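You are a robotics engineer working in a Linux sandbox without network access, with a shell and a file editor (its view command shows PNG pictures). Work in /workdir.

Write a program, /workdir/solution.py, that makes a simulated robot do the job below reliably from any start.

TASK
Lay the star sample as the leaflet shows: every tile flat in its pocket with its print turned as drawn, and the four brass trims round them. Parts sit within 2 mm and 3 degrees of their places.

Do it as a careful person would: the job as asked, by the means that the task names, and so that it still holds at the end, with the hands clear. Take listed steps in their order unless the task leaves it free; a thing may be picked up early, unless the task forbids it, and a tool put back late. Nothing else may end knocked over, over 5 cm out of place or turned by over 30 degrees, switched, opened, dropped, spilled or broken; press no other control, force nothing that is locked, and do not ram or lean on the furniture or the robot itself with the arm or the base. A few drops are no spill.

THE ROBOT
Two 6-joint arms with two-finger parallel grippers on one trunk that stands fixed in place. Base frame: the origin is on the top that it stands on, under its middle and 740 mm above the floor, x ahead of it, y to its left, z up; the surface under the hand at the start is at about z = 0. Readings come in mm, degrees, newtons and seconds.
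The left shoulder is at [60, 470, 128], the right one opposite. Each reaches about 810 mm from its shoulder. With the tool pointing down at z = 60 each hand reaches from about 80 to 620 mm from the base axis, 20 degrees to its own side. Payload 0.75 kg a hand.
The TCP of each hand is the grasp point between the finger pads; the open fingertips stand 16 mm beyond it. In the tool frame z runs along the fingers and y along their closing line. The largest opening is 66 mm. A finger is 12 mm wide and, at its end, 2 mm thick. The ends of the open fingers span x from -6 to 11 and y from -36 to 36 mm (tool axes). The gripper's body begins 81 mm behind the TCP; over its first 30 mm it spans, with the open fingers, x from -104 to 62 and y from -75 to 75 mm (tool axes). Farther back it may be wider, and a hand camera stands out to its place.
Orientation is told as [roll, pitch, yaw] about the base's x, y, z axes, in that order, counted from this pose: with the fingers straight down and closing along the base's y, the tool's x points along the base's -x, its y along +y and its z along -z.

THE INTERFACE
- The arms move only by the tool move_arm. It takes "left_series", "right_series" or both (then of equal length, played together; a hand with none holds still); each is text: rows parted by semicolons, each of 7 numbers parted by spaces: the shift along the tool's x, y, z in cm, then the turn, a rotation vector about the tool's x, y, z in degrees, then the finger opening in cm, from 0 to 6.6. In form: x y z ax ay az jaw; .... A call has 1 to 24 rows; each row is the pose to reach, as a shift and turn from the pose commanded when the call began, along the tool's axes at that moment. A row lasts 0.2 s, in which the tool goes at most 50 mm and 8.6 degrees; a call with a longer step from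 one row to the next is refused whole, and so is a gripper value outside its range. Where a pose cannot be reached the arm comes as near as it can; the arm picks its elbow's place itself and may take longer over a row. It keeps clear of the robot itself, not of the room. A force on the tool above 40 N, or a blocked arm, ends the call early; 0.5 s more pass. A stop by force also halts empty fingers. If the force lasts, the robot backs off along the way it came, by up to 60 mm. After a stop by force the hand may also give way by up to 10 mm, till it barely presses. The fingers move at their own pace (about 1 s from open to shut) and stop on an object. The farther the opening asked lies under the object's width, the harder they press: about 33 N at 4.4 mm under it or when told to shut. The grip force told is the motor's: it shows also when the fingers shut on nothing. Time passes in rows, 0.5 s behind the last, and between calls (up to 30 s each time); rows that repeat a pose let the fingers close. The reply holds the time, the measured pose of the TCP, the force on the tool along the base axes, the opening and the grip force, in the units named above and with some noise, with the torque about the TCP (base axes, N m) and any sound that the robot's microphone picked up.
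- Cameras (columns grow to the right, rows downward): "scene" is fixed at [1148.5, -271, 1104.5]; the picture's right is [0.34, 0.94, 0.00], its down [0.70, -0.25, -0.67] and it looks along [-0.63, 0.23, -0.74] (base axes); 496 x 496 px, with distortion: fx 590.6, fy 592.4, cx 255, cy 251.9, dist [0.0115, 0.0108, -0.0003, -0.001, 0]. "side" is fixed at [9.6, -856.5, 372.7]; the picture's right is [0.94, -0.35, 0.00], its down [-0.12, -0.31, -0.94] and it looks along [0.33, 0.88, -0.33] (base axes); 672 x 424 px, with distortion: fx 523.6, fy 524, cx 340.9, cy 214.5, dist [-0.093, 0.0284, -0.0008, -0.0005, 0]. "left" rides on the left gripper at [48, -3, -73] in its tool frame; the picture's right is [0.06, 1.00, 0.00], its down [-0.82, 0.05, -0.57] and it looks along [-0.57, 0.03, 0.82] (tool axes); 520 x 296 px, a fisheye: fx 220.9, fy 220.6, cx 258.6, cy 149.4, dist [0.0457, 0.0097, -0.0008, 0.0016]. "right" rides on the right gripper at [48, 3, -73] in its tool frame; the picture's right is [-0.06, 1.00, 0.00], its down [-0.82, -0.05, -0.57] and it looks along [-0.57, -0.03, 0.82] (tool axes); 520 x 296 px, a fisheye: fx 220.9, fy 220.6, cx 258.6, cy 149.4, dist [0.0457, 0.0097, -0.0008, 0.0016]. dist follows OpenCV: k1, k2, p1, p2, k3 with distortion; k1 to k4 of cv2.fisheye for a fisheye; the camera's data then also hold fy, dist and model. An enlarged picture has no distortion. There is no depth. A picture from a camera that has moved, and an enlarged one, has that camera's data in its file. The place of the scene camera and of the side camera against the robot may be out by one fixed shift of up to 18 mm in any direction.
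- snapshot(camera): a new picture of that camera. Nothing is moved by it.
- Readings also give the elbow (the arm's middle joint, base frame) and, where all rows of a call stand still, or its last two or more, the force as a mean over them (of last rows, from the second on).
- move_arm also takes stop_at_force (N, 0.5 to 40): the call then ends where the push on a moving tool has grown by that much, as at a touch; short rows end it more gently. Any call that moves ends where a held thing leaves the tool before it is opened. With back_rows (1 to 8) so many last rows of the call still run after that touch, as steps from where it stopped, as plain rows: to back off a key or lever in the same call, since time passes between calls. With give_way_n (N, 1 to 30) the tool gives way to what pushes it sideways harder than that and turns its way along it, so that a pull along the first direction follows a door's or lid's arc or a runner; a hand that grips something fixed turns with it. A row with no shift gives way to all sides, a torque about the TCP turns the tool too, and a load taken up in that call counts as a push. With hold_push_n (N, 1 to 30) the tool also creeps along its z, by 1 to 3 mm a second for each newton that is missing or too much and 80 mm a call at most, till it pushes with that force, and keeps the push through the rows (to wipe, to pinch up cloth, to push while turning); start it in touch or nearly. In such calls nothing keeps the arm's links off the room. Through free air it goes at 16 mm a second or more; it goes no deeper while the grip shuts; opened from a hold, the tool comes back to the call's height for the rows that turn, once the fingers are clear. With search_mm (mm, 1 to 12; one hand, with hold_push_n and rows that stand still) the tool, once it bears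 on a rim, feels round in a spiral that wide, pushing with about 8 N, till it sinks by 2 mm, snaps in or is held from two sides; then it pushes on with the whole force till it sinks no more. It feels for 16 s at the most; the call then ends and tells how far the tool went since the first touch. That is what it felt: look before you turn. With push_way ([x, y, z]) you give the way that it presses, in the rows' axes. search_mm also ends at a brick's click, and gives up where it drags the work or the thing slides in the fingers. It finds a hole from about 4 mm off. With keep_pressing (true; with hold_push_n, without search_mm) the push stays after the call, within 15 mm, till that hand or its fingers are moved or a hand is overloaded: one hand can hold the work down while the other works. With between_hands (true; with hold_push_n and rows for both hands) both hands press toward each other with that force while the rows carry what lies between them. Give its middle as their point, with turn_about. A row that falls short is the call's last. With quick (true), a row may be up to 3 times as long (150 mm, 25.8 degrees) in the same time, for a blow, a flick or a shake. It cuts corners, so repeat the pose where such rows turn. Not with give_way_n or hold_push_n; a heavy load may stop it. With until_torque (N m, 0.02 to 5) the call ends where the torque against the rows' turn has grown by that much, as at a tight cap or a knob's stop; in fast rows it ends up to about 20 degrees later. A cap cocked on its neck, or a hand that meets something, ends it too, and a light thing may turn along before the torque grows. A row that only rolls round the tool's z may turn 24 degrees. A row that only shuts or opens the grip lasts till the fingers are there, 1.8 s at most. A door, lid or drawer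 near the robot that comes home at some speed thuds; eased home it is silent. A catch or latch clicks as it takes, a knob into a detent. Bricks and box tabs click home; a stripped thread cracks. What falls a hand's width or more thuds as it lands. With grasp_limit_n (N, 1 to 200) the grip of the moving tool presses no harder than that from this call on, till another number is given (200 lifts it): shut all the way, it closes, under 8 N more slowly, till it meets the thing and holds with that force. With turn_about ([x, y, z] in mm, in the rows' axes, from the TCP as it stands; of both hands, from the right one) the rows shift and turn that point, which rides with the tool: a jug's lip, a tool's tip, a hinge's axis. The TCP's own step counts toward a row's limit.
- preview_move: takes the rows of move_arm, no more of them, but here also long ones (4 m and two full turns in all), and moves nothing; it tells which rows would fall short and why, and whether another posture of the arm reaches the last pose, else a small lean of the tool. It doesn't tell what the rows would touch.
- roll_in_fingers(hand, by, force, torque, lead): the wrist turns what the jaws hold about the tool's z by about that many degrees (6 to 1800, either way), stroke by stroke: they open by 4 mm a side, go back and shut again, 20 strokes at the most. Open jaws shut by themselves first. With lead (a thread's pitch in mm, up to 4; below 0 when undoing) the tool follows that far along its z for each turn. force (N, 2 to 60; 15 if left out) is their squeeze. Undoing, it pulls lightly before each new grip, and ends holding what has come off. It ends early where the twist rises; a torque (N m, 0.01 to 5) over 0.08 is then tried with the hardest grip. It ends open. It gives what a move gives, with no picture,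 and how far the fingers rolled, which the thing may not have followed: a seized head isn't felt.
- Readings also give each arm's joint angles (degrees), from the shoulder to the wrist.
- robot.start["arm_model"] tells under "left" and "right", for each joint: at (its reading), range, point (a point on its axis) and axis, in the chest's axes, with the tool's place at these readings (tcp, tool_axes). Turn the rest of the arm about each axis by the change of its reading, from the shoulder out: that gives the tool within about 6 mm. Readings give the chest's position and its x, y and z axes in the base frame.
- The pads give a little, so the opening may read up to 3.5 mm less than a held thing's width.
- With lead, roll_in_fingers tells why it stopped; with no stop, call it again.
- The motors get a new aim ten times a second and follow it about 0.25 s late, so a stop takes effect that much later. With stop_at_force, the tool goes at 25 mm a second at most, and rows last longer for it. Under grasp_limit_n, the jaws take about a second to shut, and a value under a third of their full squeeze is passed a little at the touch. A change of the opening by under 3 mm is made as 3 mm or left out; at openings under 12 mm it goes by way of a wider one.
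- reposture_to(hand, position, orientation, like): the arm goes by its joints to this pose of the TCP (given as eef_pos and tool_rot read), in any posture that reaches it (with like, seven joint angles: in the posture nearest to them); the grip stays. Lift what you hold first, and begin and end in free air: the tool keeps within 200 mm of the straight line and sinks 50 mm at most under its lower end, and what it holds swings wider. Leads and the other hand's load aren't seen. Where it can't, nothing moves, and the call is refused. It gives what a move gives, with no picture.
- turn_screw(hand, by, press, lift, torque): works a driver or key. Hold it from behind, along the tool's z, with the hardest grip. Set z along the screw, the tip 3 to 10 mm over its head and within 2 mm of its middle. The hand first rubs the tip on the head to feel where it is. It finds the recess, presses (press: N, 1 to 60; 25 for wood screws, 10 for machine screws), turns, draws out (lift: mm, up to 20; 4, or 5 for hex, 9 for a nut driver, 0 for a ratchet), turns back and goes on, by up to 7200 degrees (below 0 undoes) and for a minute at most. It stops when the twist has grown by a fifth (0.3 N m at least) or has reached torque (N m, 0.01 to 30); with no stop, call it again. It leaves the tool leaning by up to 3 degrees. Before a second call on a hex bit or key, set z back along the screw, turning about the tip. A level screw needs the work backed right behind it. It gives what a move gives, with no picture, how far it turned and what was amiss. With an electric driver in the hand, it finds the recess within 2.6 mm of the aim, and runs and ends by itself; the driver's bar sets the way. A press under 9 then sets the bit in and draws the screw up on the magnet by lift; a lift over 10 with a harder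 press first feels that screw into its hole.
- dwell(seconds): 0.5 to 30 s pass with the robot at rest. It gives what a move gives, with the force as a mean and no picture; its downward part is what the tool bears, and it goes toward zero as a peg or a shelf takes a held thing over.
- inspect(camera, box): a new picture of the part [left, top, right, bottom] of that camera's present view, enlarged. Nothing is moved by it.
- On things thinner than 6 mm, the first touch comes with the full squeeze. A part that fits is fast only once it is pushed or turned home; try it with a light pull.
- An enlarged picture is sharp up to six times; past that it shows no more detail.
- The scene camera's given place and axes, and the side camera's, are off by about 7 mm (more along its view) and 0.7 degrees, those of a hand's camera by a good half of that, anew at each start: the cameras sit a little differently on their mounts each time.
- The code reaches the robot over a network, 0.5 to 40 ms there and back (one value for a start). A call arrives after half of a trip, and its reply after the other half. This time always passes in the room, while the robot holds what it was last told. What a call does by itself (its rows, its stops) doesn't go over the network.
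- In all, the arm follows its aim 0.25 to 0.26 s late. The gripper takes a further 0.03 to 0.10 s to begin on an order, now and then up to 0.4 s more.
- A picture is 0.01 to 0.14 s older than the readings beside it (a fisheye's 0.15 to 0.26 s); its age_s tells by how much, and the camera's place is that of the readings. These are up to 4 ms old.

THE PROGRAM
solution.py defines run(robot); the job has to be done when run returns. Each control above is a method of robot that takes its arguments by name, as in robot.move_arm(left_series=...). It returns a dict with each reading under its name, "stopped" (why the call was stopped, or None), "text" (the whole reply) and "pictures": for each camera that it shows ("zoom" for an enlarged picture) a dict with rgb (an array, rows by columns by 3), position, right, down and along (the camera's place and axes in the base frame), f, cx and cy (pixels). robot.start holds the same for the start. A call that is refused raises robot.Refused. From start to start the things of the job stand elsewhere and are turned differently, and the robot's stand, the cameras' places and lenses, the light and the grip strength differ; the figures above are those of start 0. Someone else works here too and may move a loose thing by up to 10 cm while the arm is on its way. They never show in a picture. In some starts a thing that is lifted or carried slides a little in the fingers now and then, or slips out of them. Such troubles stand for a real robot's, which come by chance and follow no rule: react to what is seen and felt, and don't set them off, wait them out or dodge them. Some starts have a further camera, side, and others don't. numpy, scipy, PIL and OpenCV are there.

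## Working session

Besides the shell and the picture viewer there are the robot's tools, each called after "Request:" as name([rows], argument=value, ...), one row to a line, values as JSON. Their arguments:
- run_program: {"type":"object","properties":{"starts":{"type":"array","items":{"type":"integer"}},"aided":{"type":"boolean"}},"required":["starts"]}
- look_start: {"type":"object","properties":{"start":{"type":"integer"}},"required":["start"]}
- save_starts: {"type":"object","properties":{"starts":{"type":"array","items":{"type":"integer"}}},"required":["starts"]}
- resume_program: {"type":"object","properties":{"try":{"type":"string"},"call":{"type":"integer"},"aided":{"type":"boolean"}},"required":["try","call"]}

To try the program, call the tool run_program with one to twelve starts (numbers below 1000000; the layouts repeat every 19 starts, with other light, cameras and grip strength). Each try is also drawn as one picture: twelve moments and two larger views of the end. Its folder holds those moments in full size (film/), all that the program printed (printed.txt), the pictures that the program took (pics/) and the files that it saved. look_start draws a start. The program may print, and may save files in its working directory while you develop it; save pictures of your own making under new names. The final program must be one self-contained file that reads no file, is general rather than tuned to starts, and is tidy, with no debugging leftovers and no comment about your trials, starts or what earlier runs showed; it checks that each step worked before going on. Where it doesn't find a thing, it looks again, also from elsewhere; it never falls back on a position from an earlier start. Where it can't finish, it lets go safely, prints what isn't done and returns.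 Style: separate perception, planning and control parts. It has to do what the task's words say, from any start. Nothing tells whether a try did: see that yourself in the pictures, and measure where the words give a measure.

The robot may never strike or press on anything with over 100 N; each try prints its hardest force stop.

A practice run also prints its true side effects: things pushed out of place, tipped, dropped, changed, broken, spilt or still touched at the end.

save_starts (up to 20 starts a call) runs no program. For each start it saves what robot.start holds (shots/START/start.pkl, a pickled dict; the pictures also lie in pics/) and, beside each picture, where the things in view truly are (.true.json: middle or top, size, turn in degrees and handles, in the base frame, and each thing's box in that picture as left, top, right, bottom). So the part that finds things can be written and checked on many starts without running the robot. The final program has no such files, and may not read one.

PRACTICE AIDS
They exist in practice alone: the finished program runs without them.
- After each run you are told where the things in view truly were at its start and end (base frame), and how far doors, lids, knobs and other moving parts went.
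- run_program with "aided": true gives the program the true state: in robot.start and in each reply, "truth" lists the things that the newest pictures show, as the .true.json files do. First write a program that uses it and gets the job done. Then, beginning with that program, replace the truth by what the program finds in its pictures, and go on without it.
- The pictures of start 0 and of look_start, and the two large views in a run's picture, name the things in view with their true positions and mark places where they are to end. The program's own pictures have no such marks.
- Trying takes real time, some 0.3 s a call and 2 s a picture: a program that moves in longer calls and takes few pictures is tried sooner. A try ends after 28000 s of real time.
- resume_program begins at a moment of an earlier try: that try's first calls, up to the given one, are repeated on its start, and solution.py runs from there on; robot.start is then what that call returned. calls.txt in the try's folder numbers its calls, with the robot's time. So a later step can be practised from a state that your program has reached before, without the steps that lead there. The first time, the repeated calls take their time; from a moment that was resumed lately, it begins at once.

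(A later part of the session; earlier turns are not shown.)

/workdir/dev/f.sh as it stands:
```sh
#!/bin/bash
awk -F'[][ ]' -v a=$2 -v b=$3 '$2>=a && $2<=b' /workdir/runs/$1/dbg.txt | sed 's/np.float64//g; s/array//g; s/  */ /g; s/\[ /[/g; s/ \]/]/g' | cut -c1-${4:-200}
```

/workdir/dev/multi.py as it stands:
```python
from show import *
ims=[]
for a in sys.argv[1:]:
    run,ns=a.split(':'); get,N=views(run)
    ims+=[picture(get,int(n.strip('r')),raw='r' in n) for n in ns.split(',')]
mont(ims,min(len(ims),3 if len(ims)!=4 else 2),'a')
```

Request:
run_program(starts=[56,57,58,59,60,61,62,63,64,65,66,67])

```text
start 56: the program ran to its end; ended at 1075 s after 694 calls; force stops 0; side effects: none; picture: runs/030_start56/film.png
truly, at the start (base frame, mm): tile setting grid middle [334.0, 26.0, 10.0], turned -89.0 degrees; point tile middle [232.0, 212.0, 18.0], turned -180.0 degrees; point tile middle [304.0, 212.0, 18.0], turned 1.0 degrees; point tile middle [376.0, 212.0, 18.0], turned 177.0 degrees; corner tile middle [454.0, 288.0, 18.0], turned -42.0 degrees; point tile middle [232.0, 290.0, 18.0], turned -90.0 degrees; centre tile middle [304.0, 290.0, 18.0], turned 93.0 degrees; centre tile middle [376.0, 290.0, 18.0], turned -176.0 degrees; centre tile middle [448.0, 364.0, 18.0], turned 4.0 degrees; point tile middle [232.0, -192.0, 18.0], turned 0.0 degrees; point tile middle [304.0, -192.0, 18.0], turned 89.0 degrees; corner tile middle [376.0, -192.0, 18.0], turned 178.0 degrees; corner tile middle [450.0, -165.0, 18.0], turned 89.0 degrees; centre tile middle [226.0, -277.0, 18.0], turned 25.0 degrees; point tile middle [304.0, -270.0, 18.0], turned 180.0 degrees; corner tile middle [376.0, -270.0, 18.0], turned 87.0 degrees
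truly, at the end (base frame, mm): tile setting grid middle [334.0, 26.0, 10.0], turned -89.0 degrees; point tile middle [306.0, 104.0, 20.0], turned 1.0 degrees; point tile middle [255.0, 51.0, 20.0], turned -179.0 degrees; point tile middle [360.0, 105.0, 20.0], turned 91.0 degrees; corner tile middle [412.0, 106.0, 20.0], turned -90.0 degrees; point tile middle [413.0, 53.0, 20.0], turned -89.0 degrees; centre tile middle [360.0, 52.0, 20.0], turned 1.0 degrees; centre tile middle [308.0, 51.0, 20.0], turned 91.0 degrees; centre tile middle [308.0, -1.0, 20.0], turned -179.0 degrees; point tile middle [362.0, -53.0, 20.0], turned -179.0 degrees; point tile middle [414.0, 0.0, 20.0], turned 1.0 degrees; corner tile middle [253.0, 104.0, 20.0], turned -89.0 degrees; corner tile middle [414.0, -53.0, 20.0], turned 1.0 degrees; centre tile middle [361.0, -1.0, 20.0], turned -89.0 degrees; point tile middle [255.0, -1.0, 20.0], turned 91.0 degrees; corner tile middle [255.0, -54.0, 20.0], turned -89.0 degrees
[222] MISHAP stopped in row 8 (right hand): the held thing left the tool; the commanded pose is now the
Mishap: stopped in row 8 (right hand): the held thing left the tool; the commanded pose is now the measured one
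[227] FOUND ('point', array([ 232.5 , -193.41,   15.88]), 0, 1)
[291] MISHAP stopped in row 6 (left hand): the held thing left the tool; the commanded pose is now the 
Mishap: stopped in row 6 (left hand): the held thing left the tool; the commanded pose is now the measured one
[297] FOUND ('point', array([305.97, 102.65,  16.4 ]), 1, 0)
[533] NOT SEATED
The sample is laid.
cpu 67 s, sim 1075 s, calls 695, pictures 282

start 57: the program ran to its end; ended at 985 s after 632 calls; force stops 0; side effects: none; picture: runs/030_start57/film.png
truly, at the start (base frame, mm): tile setting grid middle [318.0, 17.0, 10.0], turned -90.0 degrees; point tile middle [237.0, 222.0, 18.0], turned 179.0 degrees; point tile middle [309.0, 221.0, 18.0], turned 0.0 degrees; point tile middle [381.0, 219.0, 18.0], turned 176.0 degrees; corner tile middle [453.0, 218.0, 18.0], turned 1.0 degrees; point tile middle [238.0, 300.0, 18.0], turned -91.0 degrees; centre tile middle [310.0, 299.0, 18.0], turned 91.0 degrees; centre tile middle [382.0, 297.0, 18.0], turned -177.0 degrees; centre tile middle [454.0, 296.0, 18.0], turned 87.0 degrees; point tile middle [232.0, -167.0, 18.0], turned -30.0 degrees; point tile middle [304.0, -192.0, 18.0], turned 89.0 degrees; corner tile middle [376.0, -192.0, 18.0], turned 178.0 degrees; corner tile middle [448.0, -192.0, 18.0], turned 92.0 degrees; centre tile middle [232.0, -270.0, 18.0], turned 177.0 degrees; point tile middle [304.0, -270.0, 18.0], turned 180.0 degrees; corner tile middle [376.0, -270.0, 18.0], turned 87.0 degrees
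truly, at the end (base frame, mm): tile setting grid middle [318.0, 17.0, 10.0], turned -90.0 degrees; point tile middle [239.0, 43.0, 20.0], turned -180.0 degrees; point tile middle [291.0, 96.0, 20.0], turned 0.0 degrees; point tile middle [344.0, 97.0, 20.0], turned 90.0 degrees; corner tile middle [397.0, 97.0, 20.0], turned -180.0 degrees; point tile middle [398.0, 44.0, 20.0], turned -89.0 degrees; centre tile middle [345.0, 44.0, 20.0], turned 1.0 degrees; centre tile middle [292.0, -10.0, 20.0], turned 180.0 degrees; centre tile middle [291.0, 43.0, 20.0], turned 91.0 degrees; point tile middle [292.0, -62.0, 20.0], turned -89.0 degrees; point tile middle [345.0, -62.0, 20.0], turned -179.0 degrees; corner tile middle [240.0, -63.0, 20.0], turned 90.0 degrees; corner tile middle [399.0, -62.0, 20.0], turned 180.0 degrees; centre tile middle [346.0, -9.0, 20.0], turned -90.0 degrees; point tile middle [398.0, -9.0, 20.0], turned 0.0 degrees; corner tile middle [239.0, 96.0, 20.0], turned -90.0 degrees
[136] MISHAP stopped in row 9 (left hand): the held thing left the tool; the commanded pose is now the 
Mishap: stopped in row 9 (left hand): the held thing left the tool; the commanded pose is now the measured one
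[142] FOUND ('point', array([249.16, 203.18,  20.02]), 148, 0)
[304] SLID [ 0.08  0.    3.05  0.05  0.6  -0.29]
[315] MISHAP a corner part is not where it was
Mishap: a corner part is not where it was
[320] FOUND ('corner', array([432.9 , 287.71,  18.  ]), -2, 1)
[353] MISHAP stopped in row 15 (right hand): the held thing left the tool; the commanded pose is now th
Mishap: stopped in row 15 (right hand): the held thing left the tool; the commanded pose is now the measured one
[358] FOUND ('corner', array([ 351.8 , -124.65,   18.55]), 1, 32)
[392] SLID [-1.21 -0.03  3.2  -0.01 -0.37 -0.04]
The sample is laid.
cpu 58 s, sim 985 s, calls 633, pictures 255

start 58: the program ran to its end; ended at 1043 s after 677 calls; force stops 0; side effects: none; picture: runs/030_start58/film.png
truly, at the start (base frame, mm): tile setting grid middle [317.0, 12.0, 10.0], turned -84.0 degrees; point tile middle [235.0, 223.0, 18.0], turned -180.0 degrees; point tile middle [307.0, 223.0, 18.0], turned 1.0 degrees; point tile middle [379.0, 223.0, 18.0], turned 177.0 degrees; corner tile middle [451.0, 224.0, 18.0], turned 2.0 degrees; point tile middle [234.0, 301.0, 18.0], turned -90.0 degrees; centre tile middle [306.0, 301.0, 18.0], turned 93.0 degrees; centre tile middle [378.0, 301.0, 18.0], turned -176.0 degrees; centre tile middle [450.0, 302.0, 18.0], turned 88.0 degrees; point tile middle [232.0, -192.0, 18.0], turned 0.0 degrees; point tile middle [304.0, -192.0, 18.0], turned 89.0 degrees; corner tile middle [376.0, -192.0, 18.0], turned 178.0 degrees; corner tile middle [448.0, -192.0, 18.0], turned 92.0 degrees; centre tile middle [232.0, -270.0, 18.0], turned 177.0 degrees; point tile middle [304.0, -270.0, 18.0], turned 180.0 degrees; corner tile middle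 [376.0, -270.0, 18.0], turned 87.0 degrees
truly, at the end (base frame, mm): tile setting grid middle [317.0, 12.0, 10.0], turned -84.0 degrees; point tile middle [282.0, 88.0, 20.0], turned 7.0 degrees; point tile middle [235.0, 30.0, 20.0], turned -174.0 degrees; point tile middle [393.0, 47.0, 20.0], turned -84.0 degrees; corner tile middle [388.0, 99.0, 20.0], turned 6.0 degrees; point tile middle [334.0, 94.0, 20.0], turned 96.0 degrees; centre tile middle [341.0, 41.0, 20.0], turned 6.0 degrees; centre tile middle [287.0, 36.0, 20.0], turned 96.0 degrees; centre tile middle [346.0, -12.0, 20.0], turned -84.0 degrees; point tile middle [241.0, -23.0, 20.0], turned 96.0 degrees; point tile middle [299.0, -70.0, 20.0], turned -84.0 degrees; corner tile middle [246.0, -75.0, 20.0], turned 96.0 degrees; corner tile middle [229.0, 82.0, 20.0], turned -174.0 degrees; centre tile middle [293.0, -17.0, 20.0], turned -174.0 degrees; point tile middle [399.0, -6.0, 20.0], turned 6.0 degrees; corner tile middle [405.0, -59.0, 20.0], turned 6.0 degrees
[443] STAND UP right [ 380.02 -419.06    5.79] 180 18 7.0 to [150.06  19.29   0.  ]
The sample is laid.
cpu 65 s, sim 1043 s, calls 678, pictures 275

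start 59: the program ran to its end; ended at 1137 s after 730 calls; force stops 0; side effects: none; picture: runs/030_start59/film.png
truly, at the start (base frame, mm): tile setting grid middle [307.0, 6.0, 10.0], turned -91.0 degrees; point tile middle [236.0, 225.0, 18.0], turned -180.0 degrees; point tile middle [308.0, 225.0, 18.0], turned 1.0 degrees; point tile middle [380.0, 225.0, 18.0], turned 177.0 degrees; corner tile middle [452.0, 225.0, 18.0], turned 2.0 degrees; point tile middle [236.0, 303.0, 18.0], turned -90.0 degrees; centre tile middle [308.0, 303.0, 18.0], turned 93.0 degrees; centre tile middle [380.0, 303.0, 18.0], turned -176.0 degrees; centre tile middle [452.0, 303.0, 18.0], turned 88.0 degrees; point tile middle [232.0, -192.0, 18.0], turned 0.0 degrees; point tile middle [304.0, -192.0, 18.0], turned 89.0 degrees; corner tile middle [376.0, -192.0, 18.0], turned 178.0 degrees; corner tile middle [448.0, -192.0, 18.0], turned 92.0 degrees; centre tile middle [232.0, -270.0, 18.0], turned 177.0 degrees; point tile middle [304.0, -270.0, 18.0], turned 180.0 degrees; corner tile middle [376.0, -270.0, 18.0], turned 87.0 degrees
truly, at the end (base frame, mm): tile setting grid middle [307.0, 6.0, 10.0], turned -91.0 degrees; point tile middle [283.0, 86.0, 20.0], turned -1.0 degrees; point tile middle [336.0, 85.0, 20.0], turned 89.0 degrees; point tile middle [229.0, 35.0, 20.0], turned 179.0 degrees; corner tile middle [389.0, 84.0, 20.0], turned -1.0 degrees; point tile middle [387.0, 30.0, 20.0], turned -91.0 degrees; centre tile middle [281.0, 33.0, 20.0], turned 89.0 degrees; centre tile middle [335.0, 32.0, 20.0], turned -2.0 degrees; centre tile middle [280.0, -20.0, 20.0], turned 179.0 degrees; point tile middle [227.0, -18.0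, 20.0], turned 88.0 degrees; point tile middle [279.0, -73.0, 20.0], turned -91.0 degrees; corner tile middle [226.0, -71.0, 20.0], turned 88.0 degrees; corner tile middle [230.0, 87.0, 20.0], turned -91.0 degrees; centre tile middle [334.0, -22.0, 20.0], turned -91.0 degrees; point tile middle [332.0, -74.0, 20.0], turned 179.0 degrees; corner tile middle [385.0, -76.0, 20.0], turned 89.0 degrees
[150] MISHAP stopped in row 8 (left hand): the held thing left the tool; the commanded pose is now the 
Mishap: stopped in row 8 (left hand): the held thing left the tool; the commanded pose is now the measured one
[155] FOUND ('point', array([377.04, 227.  ,  18.97]), 178, 1)
[285] MISHAP stopped in row 10 (left hand): the held thing left the tool; the commanded pose is now the
Mishap: stopped in row 10 (left hand): the held thing left the tool; the commanded pose is now the measured one
[290] FOUND ('point', array([233.94, 221.76,  18.22]), -179, 1)
[510] MISHAP stopped in row 8 (left hand): the held thing left the tool; the commanded pose is now the 
Mishap: stopped in row 8 (left hand): the held thing left the tool; the commanded pose is now the measured one
[519] FOUND ('trim', array([348.48, 326.93,  18.66]), 25, 0)
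[519] STAND UP left [344.7  335.1   18.66] 180 10 7.0 to [ 340.31 -228.9    12.  ]
The sample is laid.
cpu 71 s, sim 1137 s, calls 731, pictures 290

start 60: the program ran to its end; ended at 948 s after 628 calls; force stops 0; side effects: none; picture: runs/030_start60/film.png
truly, at the start (base frame, mm): tile setting grid middle [316.0, 15.0, 10.0], turned -84.0 degrees; point tile middle [232.0, 212.0, 18.0], turned -180.0 degrees; point tile middle [304.0, 212.0, 18.0], turned 1.0 degrees; point tile middle [376.0, 212.0, 18.0], turned 177.0 degrees; corner tile middle [448.0, 212.0, 18.0], turned 2.0 degrees; point tile middle [232.0, 290.0, 18.0], turned -90.0 degrees; centre tile middle [304.0, 290.0, 18.0], turned 93.0 degrees; centre tile middle [376.0, 290.0, 18.0], turned -176.0 degrees; centre tile middle [448.0, 290.0, 18.0], turned 88.0 degrees; point tile middle [232.0, -192.0, 18.0], turned 0.0 degrees; point tile middle [304.0, -192.0, 18.0], turned 89.0 degrees; corner tile middle [376.0, -192.0, 18.0], turned 178.0 degrees; corner tile middle [448.0, -192.0, 18.0], turned 92.0 degrees; centre tile middle [232.0, -270.0, 18.0], turned 177.0 degrees; point tile middle [304.0, -270.0, 18.0], turned 180.0 degrees; corner tile middle [376.0, -270.0, 18.0], turned 87.0 degrees
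truly, at the end (base frame, mm): tile setting grid middle [316.0, 15.0, 10.0], turned -84.0 degrees; point tile middle [234.0, 33.0, 20.0], turned -174.0 degrees; point tile middle [281.0, 92.0, 20.0], turned 6.0 degrees; point tile middle [334.0, 97.0, 20.0], turned 96.0 degrees; corner tile middle [386.0, 103.0, 20.0], turned 6.0 degrees; point tile middle [392.0, 50.0, 20.0], turned -84.0 degrees; centre tile middle [339.0, 44.0, 20.0], turned 6.0 degrees; centre tile middle [287.0, 39.0, 20.0], turned 96.0 degrees; centre tile middle [345.0, -8.0, 20.0], turned -84.0 degrees; point tile middle [298.0, -66.0, 20.0], turned -84.0 degrees; point tile middle [240.0, -19.0, 20.0], turned 96.0 degrees; corner tile middle [403.0, -55.0, 20.0], turned 6.0 degrees; corner tile middle [228.0, 86.0, 20.0], turned -173.0 degrees; centre tile middle [292.0, -14.0, 20.0], turned -173.0 degrees; point tile middle [398.0, -2.0, 20.0], turned 7.0 degrees; corner tile middle [246.0, -72.0, 20.0], turned 96.0 degrees
[469] MISHAP a trim part is not where it was
Mishap: a trim part is not where it was
[478] FOUND ('trim', array([317.77, 334.18,  20.71]), 1, 0)
The sample is laid.
cpu 60 s, sim 948 s, calls 629, pictures 262

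start 61: the program ran to its end; ended at 2991 s after 1706 calls; force stops 0; side effects: none; picture: runs/030_start61/film.png
truly, at the start (base frame, mm): tile setting grid middle [335.0, -40.0, 10.0], turned -90.0 degrees; point tile middle [230.0, 146.0, 18.0], turned 51.0 degrees; point tile middle [304.0, 162.0, 18.0], turned 1.0 degrees; point tile middle [376.0, 162.0, 18.0], turned 177.0 degrees; corner tile middle [448.0, 162.0, 18.0], turned 2.0 degrees; point tile middle [232.0, 240.0, 18.0], turned -90.0 degrees; centre tile middle [304.0, 240.0, 18.0], turned 93.0 degrees; centre tile middle [376.0, 240.0, 18.0], turned -176.0 degrees; centre tile middle [448.0, 240.0, 18.0], turned 88.0 degrees; point tile middle [232.0, -242.0, 18.0], turned 0.0 degrees; point tile middle [304.0, -242.0, 18.0], turned 89.0 degrees; corner tile middle [376.0, -242.0, 18.0], turned 178.0 degrees; corner tile middle [448.0, -242.0, 18.0], turned 92.0 degrees; centre tile middle [232.0, -320.0, 18.0], turned 177.0 degrees; point tile middle [304.0, -320.0, 18.0], turned 180.0 degrees; corner tile middle [376.0, -320.0, 18.0], turned 87.0 degrees
truly, at the end (base frame, mm): tile setting grid middle [335.0, -40.0, 10.0], turned -90.0 degrees; point tile middle [309.0, 40.0, 20.0], turned 0.0 degrees; point tile middle [415.0, -13.0, 20.0], turned -90.0 degrees; point tile middle [256.0, -13.0, 20.0], turned -180.0 degrees; corner tile middle [415.0, 40.0, 20.0], turned 0.0 degrees; point tile middle [361.0, 40.0, 20.0], turned 90.0 degrees; centre tile middle [309.0, -14.0, 20.0], turned 90.0 degrees; centre tile middle [361.0, -14.0, 20.0], turned 0.0 degrees; centre tile middle [309.0, -66.0, 20.0], turned -180.0 degrees; point tile middle [255.0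, -67.0, 20.0], turned 90.0 degrees; point tile middle [362.0, -119.0, 20.0], turned -180.0 degrees; corner tile middle [256.0, -119.0, 20.0], turned 90.0 degrees; corner tile middle [415.0, -119.0, 20.0], turned 0.0 degrees; centre tile middle [361.0, -66.0, 20.0], turned -90.0 degrees; point tile middle [308.0, -120.0, 20.0], turned -90.0 degrees; corner tile middle [256.0, 39.0, 20.0], turned -90.0 degrees
y should
[979] FOUND ('trim', array([ 327.  , -153.44,   21.2 ]), 0, 0)
[979] MISHAP no trim part can be taken
Mishap: no trim part can be taken
[989] FOUND ('trim', array([ 331.19, -153.5 ,   20.95]), 0, 0)
[1015] MISHAP the hand has come down on something
Mishap: the hand has come down on something
[1034] FOUND ('trim', array([ 330.71, -154.45,   23.08]), 0, 0)
[1050] MISHAP stopped in row 4 (right hand): the held thing left the tool; the commanded pose is now the
Mishap: stopped in row 4 (right hand): the held thing left the tool; the commanded pose is now the measured one
[1060] FOUND ('trim', array([ 331.02, -161.55,   34.89]), 0, 4)
[1123] NOT SEATED
[1158] MISHAP the hand has come down on something
Mishap: the hand has come down on something
[1174] FOUND ('trim', array([ 329.15, -154.07,   22.57]), 0, 0)
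[1200] MISHAP the hand has come down on something
Mishap: the hand has come down on something
[1217] FOUND ('trim', array([ 329.12, -153.59,   20.94]), 0, 0)
[1295] NOT SEATED
[1349] NOT SEATED
[1382] MISHAP the hand has come down on something
Mishap: the hand has come down on something
[1401] FOUND ('trim', array([ 329.44, -155.77,   31.15]), -180, 5)
[1404] NOT SEATED
[1453] NOT SEATED
[1529] MISHAP the hand does not settle
Mishap: the hand does not settle
[1548] FOUND ('trim', array([ 334.94, -153.71,   15.22]), 180, 0)
[1551] NOT SEATED
[1558] MISHAP no trim part can be taken
Mishap: no trim part can be taken
[1571] FOUND ('trim', array([ 334.82, -153.79,   15.07]), 180, 0)
[1573] NOT SEATED
[1579] MISHAP no trim part can be taken
Mishap: no trim part can be taken
[1604] FOUND ('trim', array([ 329.28, -156.53,   24.79]), -179, 32)
[1604] MISHAP no trim part can be taken
Mishap: no trim part can be taken
[1620] FOUND ('trim', array([ 336.27, -155.14,   25.27]), -180, 30)
[1620] MISHAP no trim part can be taken
Mishap: no trim part can be taken
[1630] FOUND ('trim', array([ 336.13, -155.23,   25.8 ]), -180, 30)
[1630] MISHAP no trim part can be taken
Mishap: no trim part can be taken
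[1656] FOUND ('trim', array([ 333.99, -153.7 ,   23.42]), -180, 0)
[1659] NOT SEATED
[1666] MISHAP no trim part can be taken
Mishap: no trim part can be taken
[1675] FOUND ('trim', array([ 333.4 , -153.78,   15.23]), 180, 0)
[1677] NOT SEATED
[1683] MISHAP no trim part can be taken
Mishap: no trim part can be taken
Giving up: too many tries have failed
Not done: the trim of step 6 at (-0, -114) mm from the grid's middle
cpu 457 s, sim 2991 s, calls 1707, pictures 672

start 62: the program ran to its end; ended at 937 s after 640 calls; force stops 0; side effects: none; picture: runs/030_start62/film.png
truly, at the start (base frame, mm): tile setting grid middle [317.0, 14.0, 10.0], turned -83.0 degrees; point tile middle [238.0, 218.0, 18.0], turned -177.0 degrees; point tile middle [310.0, 221.0, 18.0], turned 4.0 degrees; point tile middle [382.0, 225.0, 18.0], turned 180.0 degrees; corner tile middle [454.0, 228.0, 18.0], turned 5.0 degrees; point tile middle [234.0, 296.0, 18.0], turned -87.0 degrees; centre tile middle [306.0, 299.0, 18.0], turned 95.0 degrees; centre tile middle [378.0, 302.0, 18.0], turned -173.0 degrees; centre tile middle [450.0, 306.0, 18.0], turned 90.0 degrees; point tile middle [232.0, -192.0, 18.0], turned 0.0 degrees; point tile middle [304.0, -192.0, 18.0], turned 89.0 degrees; corner tile middle [376.0, -192.0, 18.0], turned 178.0 degrees; corner tile middle [448.0, -192.0, 18.0], turned 92.0 degrees; centre tile middle [232.0, -270.0, 18.0], turned 177.0 degrees; point tile middle [304.0, -270.0, 18.0], turned 180.0 degrees; corner tile middle [376.0, -270.0, 18.0], turned 87.0 degrees
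truly, at the end (base frame, mm): tile setting grid middle [317.0, 14.0, 10.0], turned -83.0 degrees; point tile middle [393.0, 49.0, 20.0], turned -83.0 degrees; point tile middle [281.0, 90.0, 20.0], turned 7.0 degrees; point tile middle [335.0, 96.0, 20.0], turned 96.0 degrees; corner tile middle [387.0, 102.0, 20.0], turned -173.0 degrees; point tile middle [235.0, 30.0, 20.0], turned -173.0 degrees; centre tile middle [341.0, 43.0, 20.0], turned 6.0 degrees; centre tile middle [346.0, -10.0, 20.0], turned -83.0 degrees; centre tile middle [288.0, 37.0, 20.0], turned 97.0 degrees; point tile middle [301.0, -68.0, 20.0], turned -84.0 degrees; point tile middle [399.0, -3.0, 20.0], turned 7.0 degrees; corner tile middle [229.0, 84.0, 20.0], turned 97.0 degrees; corner tile middle [405.0, -56.0, 20.0], turned -173.0 degrees; centre tile middle [294.0, -15.0, 20.0], turned -173.0 degrees; point tile middle [241.0, -22.0, 20.0], turned 97.0 degrees; corner tile middle [248.0, -75.0, 20.0], turned -83.0 degrees
The sample is laid.
cpu 55 s, sim 937 s, calls 641, pictures 267

start 63: the program ran to its end; ended at 860 s after 596 calls; force stops 0; side effects: none; picture: runs/030_start63/film.png
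truly, at the start (base frame, mm): tile setting grid middle [308.0, 50.0, 10.0], turned -88.0 degrees; point tile middle [232.0, 262.0, 18.0], turned -180.0 degrees; point tile middle [304.0, 262.0, 18.0], turned 1.0 degrees; point tile middle [376.0, 262.0, 18.0], turned 177.0 degrees; corner tile middle [448.0, 262.0, 18.0], turned 2.0 degrees; point tile middle [232.0, 340.0, 18.0], turned -90.0 degrees; centre tile middle [304.0, 340.0, 18.0], turned 93.0 degrees; centre tile middle [376.0, 340.0, 18.0], turned -176.0 degrees; centre tile middle [448.0, 340.0, 18.0], turned 88.0 degrees; point tile middle [232.0, -142.0, 18.0], turned 0.0 degrees; point tile middle [304.0, -142.0, 18.0], turned 89.0 degrees; corner tile middle [376.0, -142.0, 18.0], turned 178.0 degrees; corner tile middle [448.0, -142.0, 18.0], turned 92.0 degrees; centre tile middle [232.0, -220.0, 18.0], turned 177.0 degrees; point tile middle [304.0, -220.0, 18.0], turned 180.0 degrees; corner tile middle [376.0, -220.0, 18.0], turned 87.0 degrees
truly, at the end (base frame, mm): tile setting grid middle [308.0, 50.0, 10.0], turned -88.0 degrees; point tile middle [388.0, 26.0, 20.0], turned 2.0 degrees; point tile middle [279.0, 129.0, 20.0], turned 2.0 degrees; point tile middle [387.0, 79.0, 20.0], turned -88.0 degrees; corner tile middle [385.0, 132.0, 20.0], turned 2.0 degrees; point tile middle [332.0, 130.0, 20.0], turned 92.0 degrees; centre tile middle [281.0, 75.0, 20.0], turned 92.0 degrees; centre tile middle [336.0, 24.0, 20.0], turned -88.0 degrees; centre tile middle [333.0, 77.0, 20.0], turned 2.0 degrees; point tile middle [284.0, -30.0, 20.0], turned -88.0 degrees; point tile middle [230.0, 21.0, 20.0], turned 91.0 degrees; corner tile middle [231.0, -32.0, 20.0], turned 2.0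 degrees; corner tile middle [390.0, -27.0, 20.0], turned 91.0 degrees; centre tile middle [282.0, 23.0, 20.0], turned -178.0 degrees; point tile middle [336.0, -29.0, 20.0], turned -178.0 degrees; corner tile middle [226.0, 127.0, 20.0], turned -179.0 degrees
The sample is laid.
cpu 54 s, sim 860 s, calls 597, pictures 250

start 64: the program ran to its end; ended at 1026 s after 645 calls; force stops 0; side effects: none; picture: runs/030_start64/film.png
truly, at the start (base frame, mm): tile setting grid middle [310.0, 9.0, 10.0], turned -95.0 degrees; point tile middle [232.0, 212.0, 18.0], turned -180.0 degrees; point tile middle [304.0, 212.0, 18.0], turned 1.0 degrees; point tile middle [376.0, 212.0, 18.0], turned 177.0 degrees; corner tile middle [448.0, 212.0, 18.0], turned 2.0 degrees; point tile middle [232.0, 290.0, 18.0], turned -90.0 degrees; centre tile middle [304.0, 290.0, 18.0], turned 93.0 degrees; centre tile middle [376.0, 290.0, 18.0], turned -176.0 degrees; centre tile middle [448.0, 290.0, 18.0], turned 88.0 degrees; point tile middle [232.0, -192.0, 18.0], turned 0.0 degrees; point tile middle [304.0, -192.0, 18.0], turned 89.0 degrees; corner tile middle [376.0, -192.0, 18.0], turned 178.0 degrees; corner tile middle [448.0, -192.0, 18.0], turned 92.0 degrees; centre tile middle [232.0, -270.0, 18.0], turned 177.0 degrees; point tile middle [304.0, -270.0, 18.0], turned 180.0 degrees; corner tile middle [376.0, -270.0, 18.0], turned 87.0 degrees
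truly, at the end (base frame, mm): tile setting grid middle [310.0, 9.0, 10.0], turned -95.0 degrees; point tile middle [291.0, 90.0, 20.0], turned -5.0 degrees; point tile middle [234.0, 42.0, 20.0], turned 175.0 degrees; point tile middle [392.0, 29.0, 20.0], turned -95.0 degrees; corner tile middle [396.0, 82.0, 20.0], turned -5.0 degrees; point tile middle [344.0, 86.0, 20.0], turned 85.0 degrees; centre tile middle [282.0, -15.0, 20.0], turned 175.0 degrees; centre tile middle [286.0, 38.0, 20.0], turned 85.0 degrees; centre tile middle [339.0, 33.0, 20.0], turned -5.0 degrees; point tile middle [229.0, -11.0, 20.0], turned 85.0 degrees; point tile middle [278.0, -68.0, 20.0], turned -95.0 degrees; corner tile middle [238.0, 95.0, 20.0], turned 85.0 degrees; corner tile middle [225.0, -63.0, 20.0], turned -5.0 degrees; centre tile middle [335.0, -19.0, 20.0], turned -95.0 degrees; point tile middle [330.0, -73.0, 20.0], turned 175.0 degrees; corner tile middle [383.0, -77.0, 20.0], turned 85.0 degrees
[90] MISHAP stopped in row 7 (left hand): the held thing left the tool; the commanded pose is now the 
Mishap: stopped in row 7 (left hand): the held thing left the tool; the commanded pose is now the measured one
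[95] FOUND ('centre', array([374.8 , 294.82,  17.95]), 4, 0)
[288] MISHAP stopped in row 7 (left hand): the held thing left the tool; the commanded pose is now the 
Mishap: stopped in row 7 (left hand): the held thing left the tool; the commanded pose is now the measured one
[293] FOUND ('point', array([238.43, 202.21,  19.14]), -161, 1)
The sample is laid.
cpu 55 s, sim 1026 s, calls 646, pictures 258

start 65: the program ran to its end; ended at 991 s after 642 calls; force stops 0; side effects: none; picture: runs/030_start65/film.png
truly, at the start (base frame, mm): tile setting grid middle [311.0, 5.0, 10.0], turned -89.0 degrees; point tile middle [226.0, 200.0, 18.0], turned -58.0 degrees; point tile middle [304.0, 212.0, 18.0], turned 1.0 degrees; point tile middle [376.0, 212.0, 18.0], turned 177.0 degrees; corner tile middle [448.0, 212.0, 18.0], turned 2.0 degrees; point tile middle [232.0, 290.0, 18.0], turned -90.0 degrees; centre tile middle [304.0, 290.0, 18.0], turned 93.0 degrees; centre tile middle [376.0, 290.0, 18.0], turned -176.0 degrees; centre tile middle [448.0, 290.0, 18.0], turned 88.0 degrees; point tile middle [232.0, -192.0, 18.0], turned 0.0 degrees; point tile middle [304.0, -192.0, 18.0], turned 89.0 degrees; corner tile middle [376.0, -192.0, 18.0], turned 178.0 degrees; corner tile middle [448.0, -192.0, 18.0], turned 92.0 degrees; centre tile middle [218.0, -268.0, 18.0], turned 171.0 degrees; point tile middle [304.0, -270.0, 18.0], turned 180.0 degrees; corner tile middle [376.0, -270.0, 18.0], turned 87.0 degrees
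truly, at the end (base frame, mm): tile setting grid middle [311.0, 5.0, 10.0], turned -89.0 degrees; point tile middle [335.0, 85.0, 20.0], turned 92.0 degrees; point tile middle [389.0, 34.0, 20.0], turned -88.0 degrees; point tile middle [231.0, 29.0, 20.0], turned -178.0 degrees; corner tile middle [388.0, 87.0, 20.0], turned 1.0 degrees; point tile middle [282.0, 83.0, 20.0], turned 1.0 degrees; centre tile middle [283.0, 31.0, 20.0], turned 91.0 degrees; centre tile middle [336.0, 32.0, 20.0], turned 1.0 degrees; centre tile middle [284.0, -22.0, 20.0], turned -178.0 degrees; point tile middle [391.0, -19.0, 20.0], turned 2.0 degrees; point tile middle [231.0, -23.0, 20.0], turned 91.0 degrees; corner tile middle [392.0, -72.0, 20.0], turned -179.0 degrees; corner tile middle [229.0, 82.0, 20.0], turned -89.0 degrees; centre tile middle [338.0, -21.0, 20.0], turned -89.0 degrees; point tile middle [286.0, -75.0, 20.0], turned -89.0 degrees; corner tile middle [233.0, -76.0, 20.0], turned -178.0 degrees
The sample is laid.
cpu 60 s, sim 991 s, calls 643, pictures 265

start 66: the program ran to its end; ended at 972 s after 654 calls; force stops 0; side effects: none; picture: runs/030_start66/film.png
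truly, at the start (base frame, mm): tile setting grid middle [326.0, 56.0, 10.0], turned -173.0 degrees; point tile middle [235.0, 266.0, 18.0], turned 179.0 degrees; point tile middle [307.0, 265.0, 18.0], turned 0.0 degrees; point tile middle [379.0, 263.0, 18.0], turned 176.0 degrees; corner tile middle [451.0, 262.0, 18.0], turned 1.0 degrees; point tile middle [237.0, 344.0, 18.0], turned -91.0 degrees; centre tile middle [309.0, 343.0, 18.0], turned 91.0 degrees; centre tile middle [381.0, 341.0, 18.0], turned -177.0 degrees; centre tile middle [453.0, 340.0, 18.0], turned 87.0 degrees; point tile middle [232.0, -142.0, 18.0], turned 0.0 degrees; point tile middle [304.0, -142.0, 18.0], turned 89.0 degrees; corner tile middle [376.0, -142.0, 18.0], turned 178.0 degrees; corner tile middle [448.0, -142.0, 18.0], turned 92.0 degrees; centre tile middle [232.0, -220.0, 18.0], turned 177.0 degrees; point tile middle [304.0, -220.0, 18.0], turned 180.0 degrees; corner tile middle [376.0, -220.0, 18.0], turned 87.0 degrees
truly, at the end (base frame, mm): tile setting grid middle [326.0, 56.0, 10.0], turned -173.0 degrees; point tile middle [343.0, 138.0, 20.0], turned 97.0 degrees; point tile middle [290.0, 132.0, 20.0], turned 7.0 degrees; point tile middle [409.0, 41.0, 20.0], turned 7.0 degrees; corner tile middle [395.0, 145.0, 20.0], turned -173.0 degrees; point tile middle [402.0, 93.0, 20.0], turned -83.0 degrees; centre tile middle [297.0, 79.0, 20.0], turned 97.0 degrees; centre tile middle [349.0, 86.0, 20.0], turned 7.0 degrees; centre tile middle [356.0, 33.0, 20.0], turned -83.0 degrees; point tile middle [251.0, 20.0, 20.0], turned 97.0 degrees; point tile middle [363.0, -19.0, 20.0], turned -173.0 degrees; corner tile middle [257.0, -33.0, 20.0], turned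 7.0 degrees; corner tile middle [237.0, 125.0, 20.0], turned -173.0 degrees; centre tile middle [303.0, 27.0, 20.0], turned -173.0 degrees; point tile middle [244.0, 73.0, 20.0], turned -173.0 degrees; corner tile middle [415.0, -13.0, 20.0], turned -173.0 degrees
[67] MISHAP stopped in row 17 (left hand): the held thing left the tool; the commanded pose is now the
Mishap: stopped in row 17 (left hand): the held thing left the tool; the commanded pose is now the measured one
[72] FOUND ('centre', array([341.98, 209.37,  19.55]), -163, 1)
[114] SLID [-0.    0.68  5.36  0.12  0.51 -0.09]
[174] SLID [ 0.06  0.17  2.52  0.11  0.27 -0.01]
[303] MISHAP a point part is not where it was
Mishap: a point part is not where it was
[307] FOUND ('point', array([317.68, 320.01,  18.73]), -1, 1)
[316] MISHAP stopped in row 9 (left hand): the held thing left the tool; the commanded pose is now the 
Mishap: stopped in row 9 (left hand): the held thing left the tool; the commanded pose is now the measured one
[322] FOUND ('point', array([319.77, 320.94,  18.18]), -1, 2)
The sample is laid.
cpu 58 s, sim 972 s, calls 655, pictures 267

start 67: the program ran to its end; ended at 1047 s after 696 calls; force stops 0; side effects: none; picture: runs/030_start67/film.png
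truly, at the start (base frame, mm): tile setting grid middle [320.0, 2.0, 10.0], turned -91.0 degrees; point tile middle [222.0, 191.0, 18.0], turned -132.0 degrees; point tile middle [304.0, 212.0, 18.0], turned 1.0 degrees; point tile middle [376.0, 212.0, 18.0], turned 177.0 degrees; corner tile middle [448.0, 212.0, 18.0], turned 2.0 degrees; point tile middle [232.0, 290.0, 18.0], turned -90.0 degrees; centre tile middle [304.0, 290.0, 18.0], turned 93.0 degrees; centre tile middle [376.0, 290.0, 18.0], turned -176.0 degrees; centre tile middle [448.0, 290.0, 18.0], turned 88.0 degrees; point tile middle [231.0, -195.0, 18.0], turned 1.0 degrees; point tile middle [303.0, -193.0, 18.0], turned 90.0 degrees; corner tile middle [375.0, -191.0, 18.0], turned 179.0 degrees; corner tile middle [447.0, -189.0, 18.0], turned 94.0 degrees; centre tile middle [233.0, -273.0, 18.0], turned 179.0 degrees; point tile middle [305.0, -271.0, 18.0], turned -179.0 degrees; corner tile middle [377.0, -269.0, 18.0], turned 88.0 degrees
truly, at the end (base frame, mm): tile setting grid middle [320.0, 2.0, 10.0], turned -91.0 degrees; point tile middle [400.0, 28.0, 20.0], turned -90.0 degrees; point tile middle [294.0, 83.0, 20.0], turned -1.0 degrees; point tile middle [348.0, 81.0, 20.0], turned 90.0 degrees; corner tile middle [400.0, 81.0, 20.0], turned -1.0 degrees; point tile middle [240.0, 29.0, 20.0], turned 179.0 degrees; centre tile middle [347.0, 28.0, 20.0], turned -1.0 degrees; centre tile middle [294.0, 29.0, 20.0], turned 89.0 degrees; centre tile middle [293.0, -24.0, 20.0], turned 179.0 degrees; point tile middle [399.0, -25.0, 20.0], turned 0.0 degrees; point tile middle [345.0, -78.0, 20.0], turned 179.0 degrees; corner tile middle [239.0, -76.0, 20.0], turned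 89.0 degrees; corner tile middle [242.0, 82.0, 20.0], turned -91.0 degrees; centre tile middle [347.0, -25.0, 20.0], turned -91.0 degrees; point tile middle [292.0, -77.0, 20.0], turned -91.0 degrees; corner tile middle [398.0, -79.0, 20.0], turned -91.0 degrees
[452] STAND UP right [ 418.19 -411.33    6.33] 0 0 7.0 to [156.69  13.94   0.  ]
The sample is laid.
cpu 69 s, sim 1047 s, calls 697, pictures 285
```

```bash
cd /workdir/dev; grep -E "trim of step|MISHAP|NOT SEAT|misfit|FOUND|STAND" ../runs/030_start61/dbg.txt | awk -F'[][ ]' '$2>430 && $2<860' | sed 's/np.float64//g; s/array//g; s/  */ /g; s/\[ /[/g; s/ \]/]/g' | cut -c1-190
```

```text
[455 p182 t664] misfit [0.7 0.6] [0.52 -0.34 -0.01 0.52 0.01 -0.27] grid 0.97 [-0.18 -0.08 0.35 -0.08]
[482 p191 t752] left the trim of step 6 at (-114, 0) mm from the grid's middle from [341.47 349.28 11.96] yaw 0 lean 0 gap 7.0 shift 0 slot yaw 90
[520 p207 t806] misfit [1.72 1.12] [0.73 0.64 0.82 -0. -0.61 -0.3] grid 0.98 [0.03 0.07 0.07 -0.]
[520 p207 t806] right the trim of step 6 at (-0, -114) mm from the grid's middle from [337.52 -382.18 10.21] yaw 180 lean 0 gap 7.0 shift 0 slot yaw -0
[550 p221 t840] misfit [inf inf] [-0.24 0.19 0.19 -0. 0.46 -0.6] grid 0.96 [-0.04 0.01 -0.02 0.]
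[550 p221 t840] NOT SEATED
[595 p238 t977] left the trim of step 6 at (0, 114) mm from the grid's middle from [341.67 303.13 11.82] yaw 0 lean 0 gap 7.0 shift 0 slot yaw -0
[634 p254 t1031] misfit [0.45 0.91] [-0.07 0.77 0.2 -0. 0.26 0.06] grid 0.92 [-0.01 -0.03 0.04 0.01]
[656 p262 t1101] MISHAP no trim part can be taken
[666 p265 t1130] FOUND ('trim', ([452.57, -446.85, 18.65]), 7, 0)
[689 p274 t1206] right the trim of step 6 at (114, -0) mm from the grid's middle from [332.99 -153.99 14.58] yaw 0 lean 18 gap 7.0 shift 0 slot yaw -90
[737 p294 t1278] misfit [0.56 0.87] [0.14 0.56 0.29 -0. -0.29 0.] grid 0.98 [-0.03 -0.05 0.11 0.]
[737 p294 t1278] right the trim of step 6 at (-0, -114) mm from the grid's middle from [452.58 -446.85 9.65] yaw 0 lean 0 gap 7.0 shift -25 slot yaw 180
[771 p309 t1324] misfit [inf inf] [0. 0. 0. 0. 0. -0.] grid 0.95 [-0.05 0.02 -0.02 0.01]
[771 p309 t1324] NOT SEATED
[778 p312 t1338] right the trim of step 6 at (-0, -114) mm from the grid's middle from [326.5 -154.01 12.69] yaw 0 lean 10 gap 2.5 shift 45 slot yaw 180
[823 p333 t1395] MISHAP the hand does not settle
[840 p336 t1430] FOUND ('trim', ([334.3 , -153.95, 23.09]), 0, 0)
[840 p336 t1430] right the trim of step 6 at (-0, -114) mm from the grid's middle from [334.28 -153.95 14.09] yaw 0 lean 0 gap 5.0 shift 0 slot yaw 180
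```

```bash
cd /workdir; cp -r src dev/src_v8; wc -l src/*.py; cd dev; python3 multi.py 030_start61:221,309,r221,r309
```

```text
   114 src/a_common.py
   196 src/b_shapes.py
   239 src/c_fit.py
   257 src/d_find.py
   111 src/e_kin.py
   236 src/f_plan.py
   179 src/g_arm.py
   264 src/h_bench.py
   246 src/i_hands.py
   175 src/j_job.py
  2017 total
```

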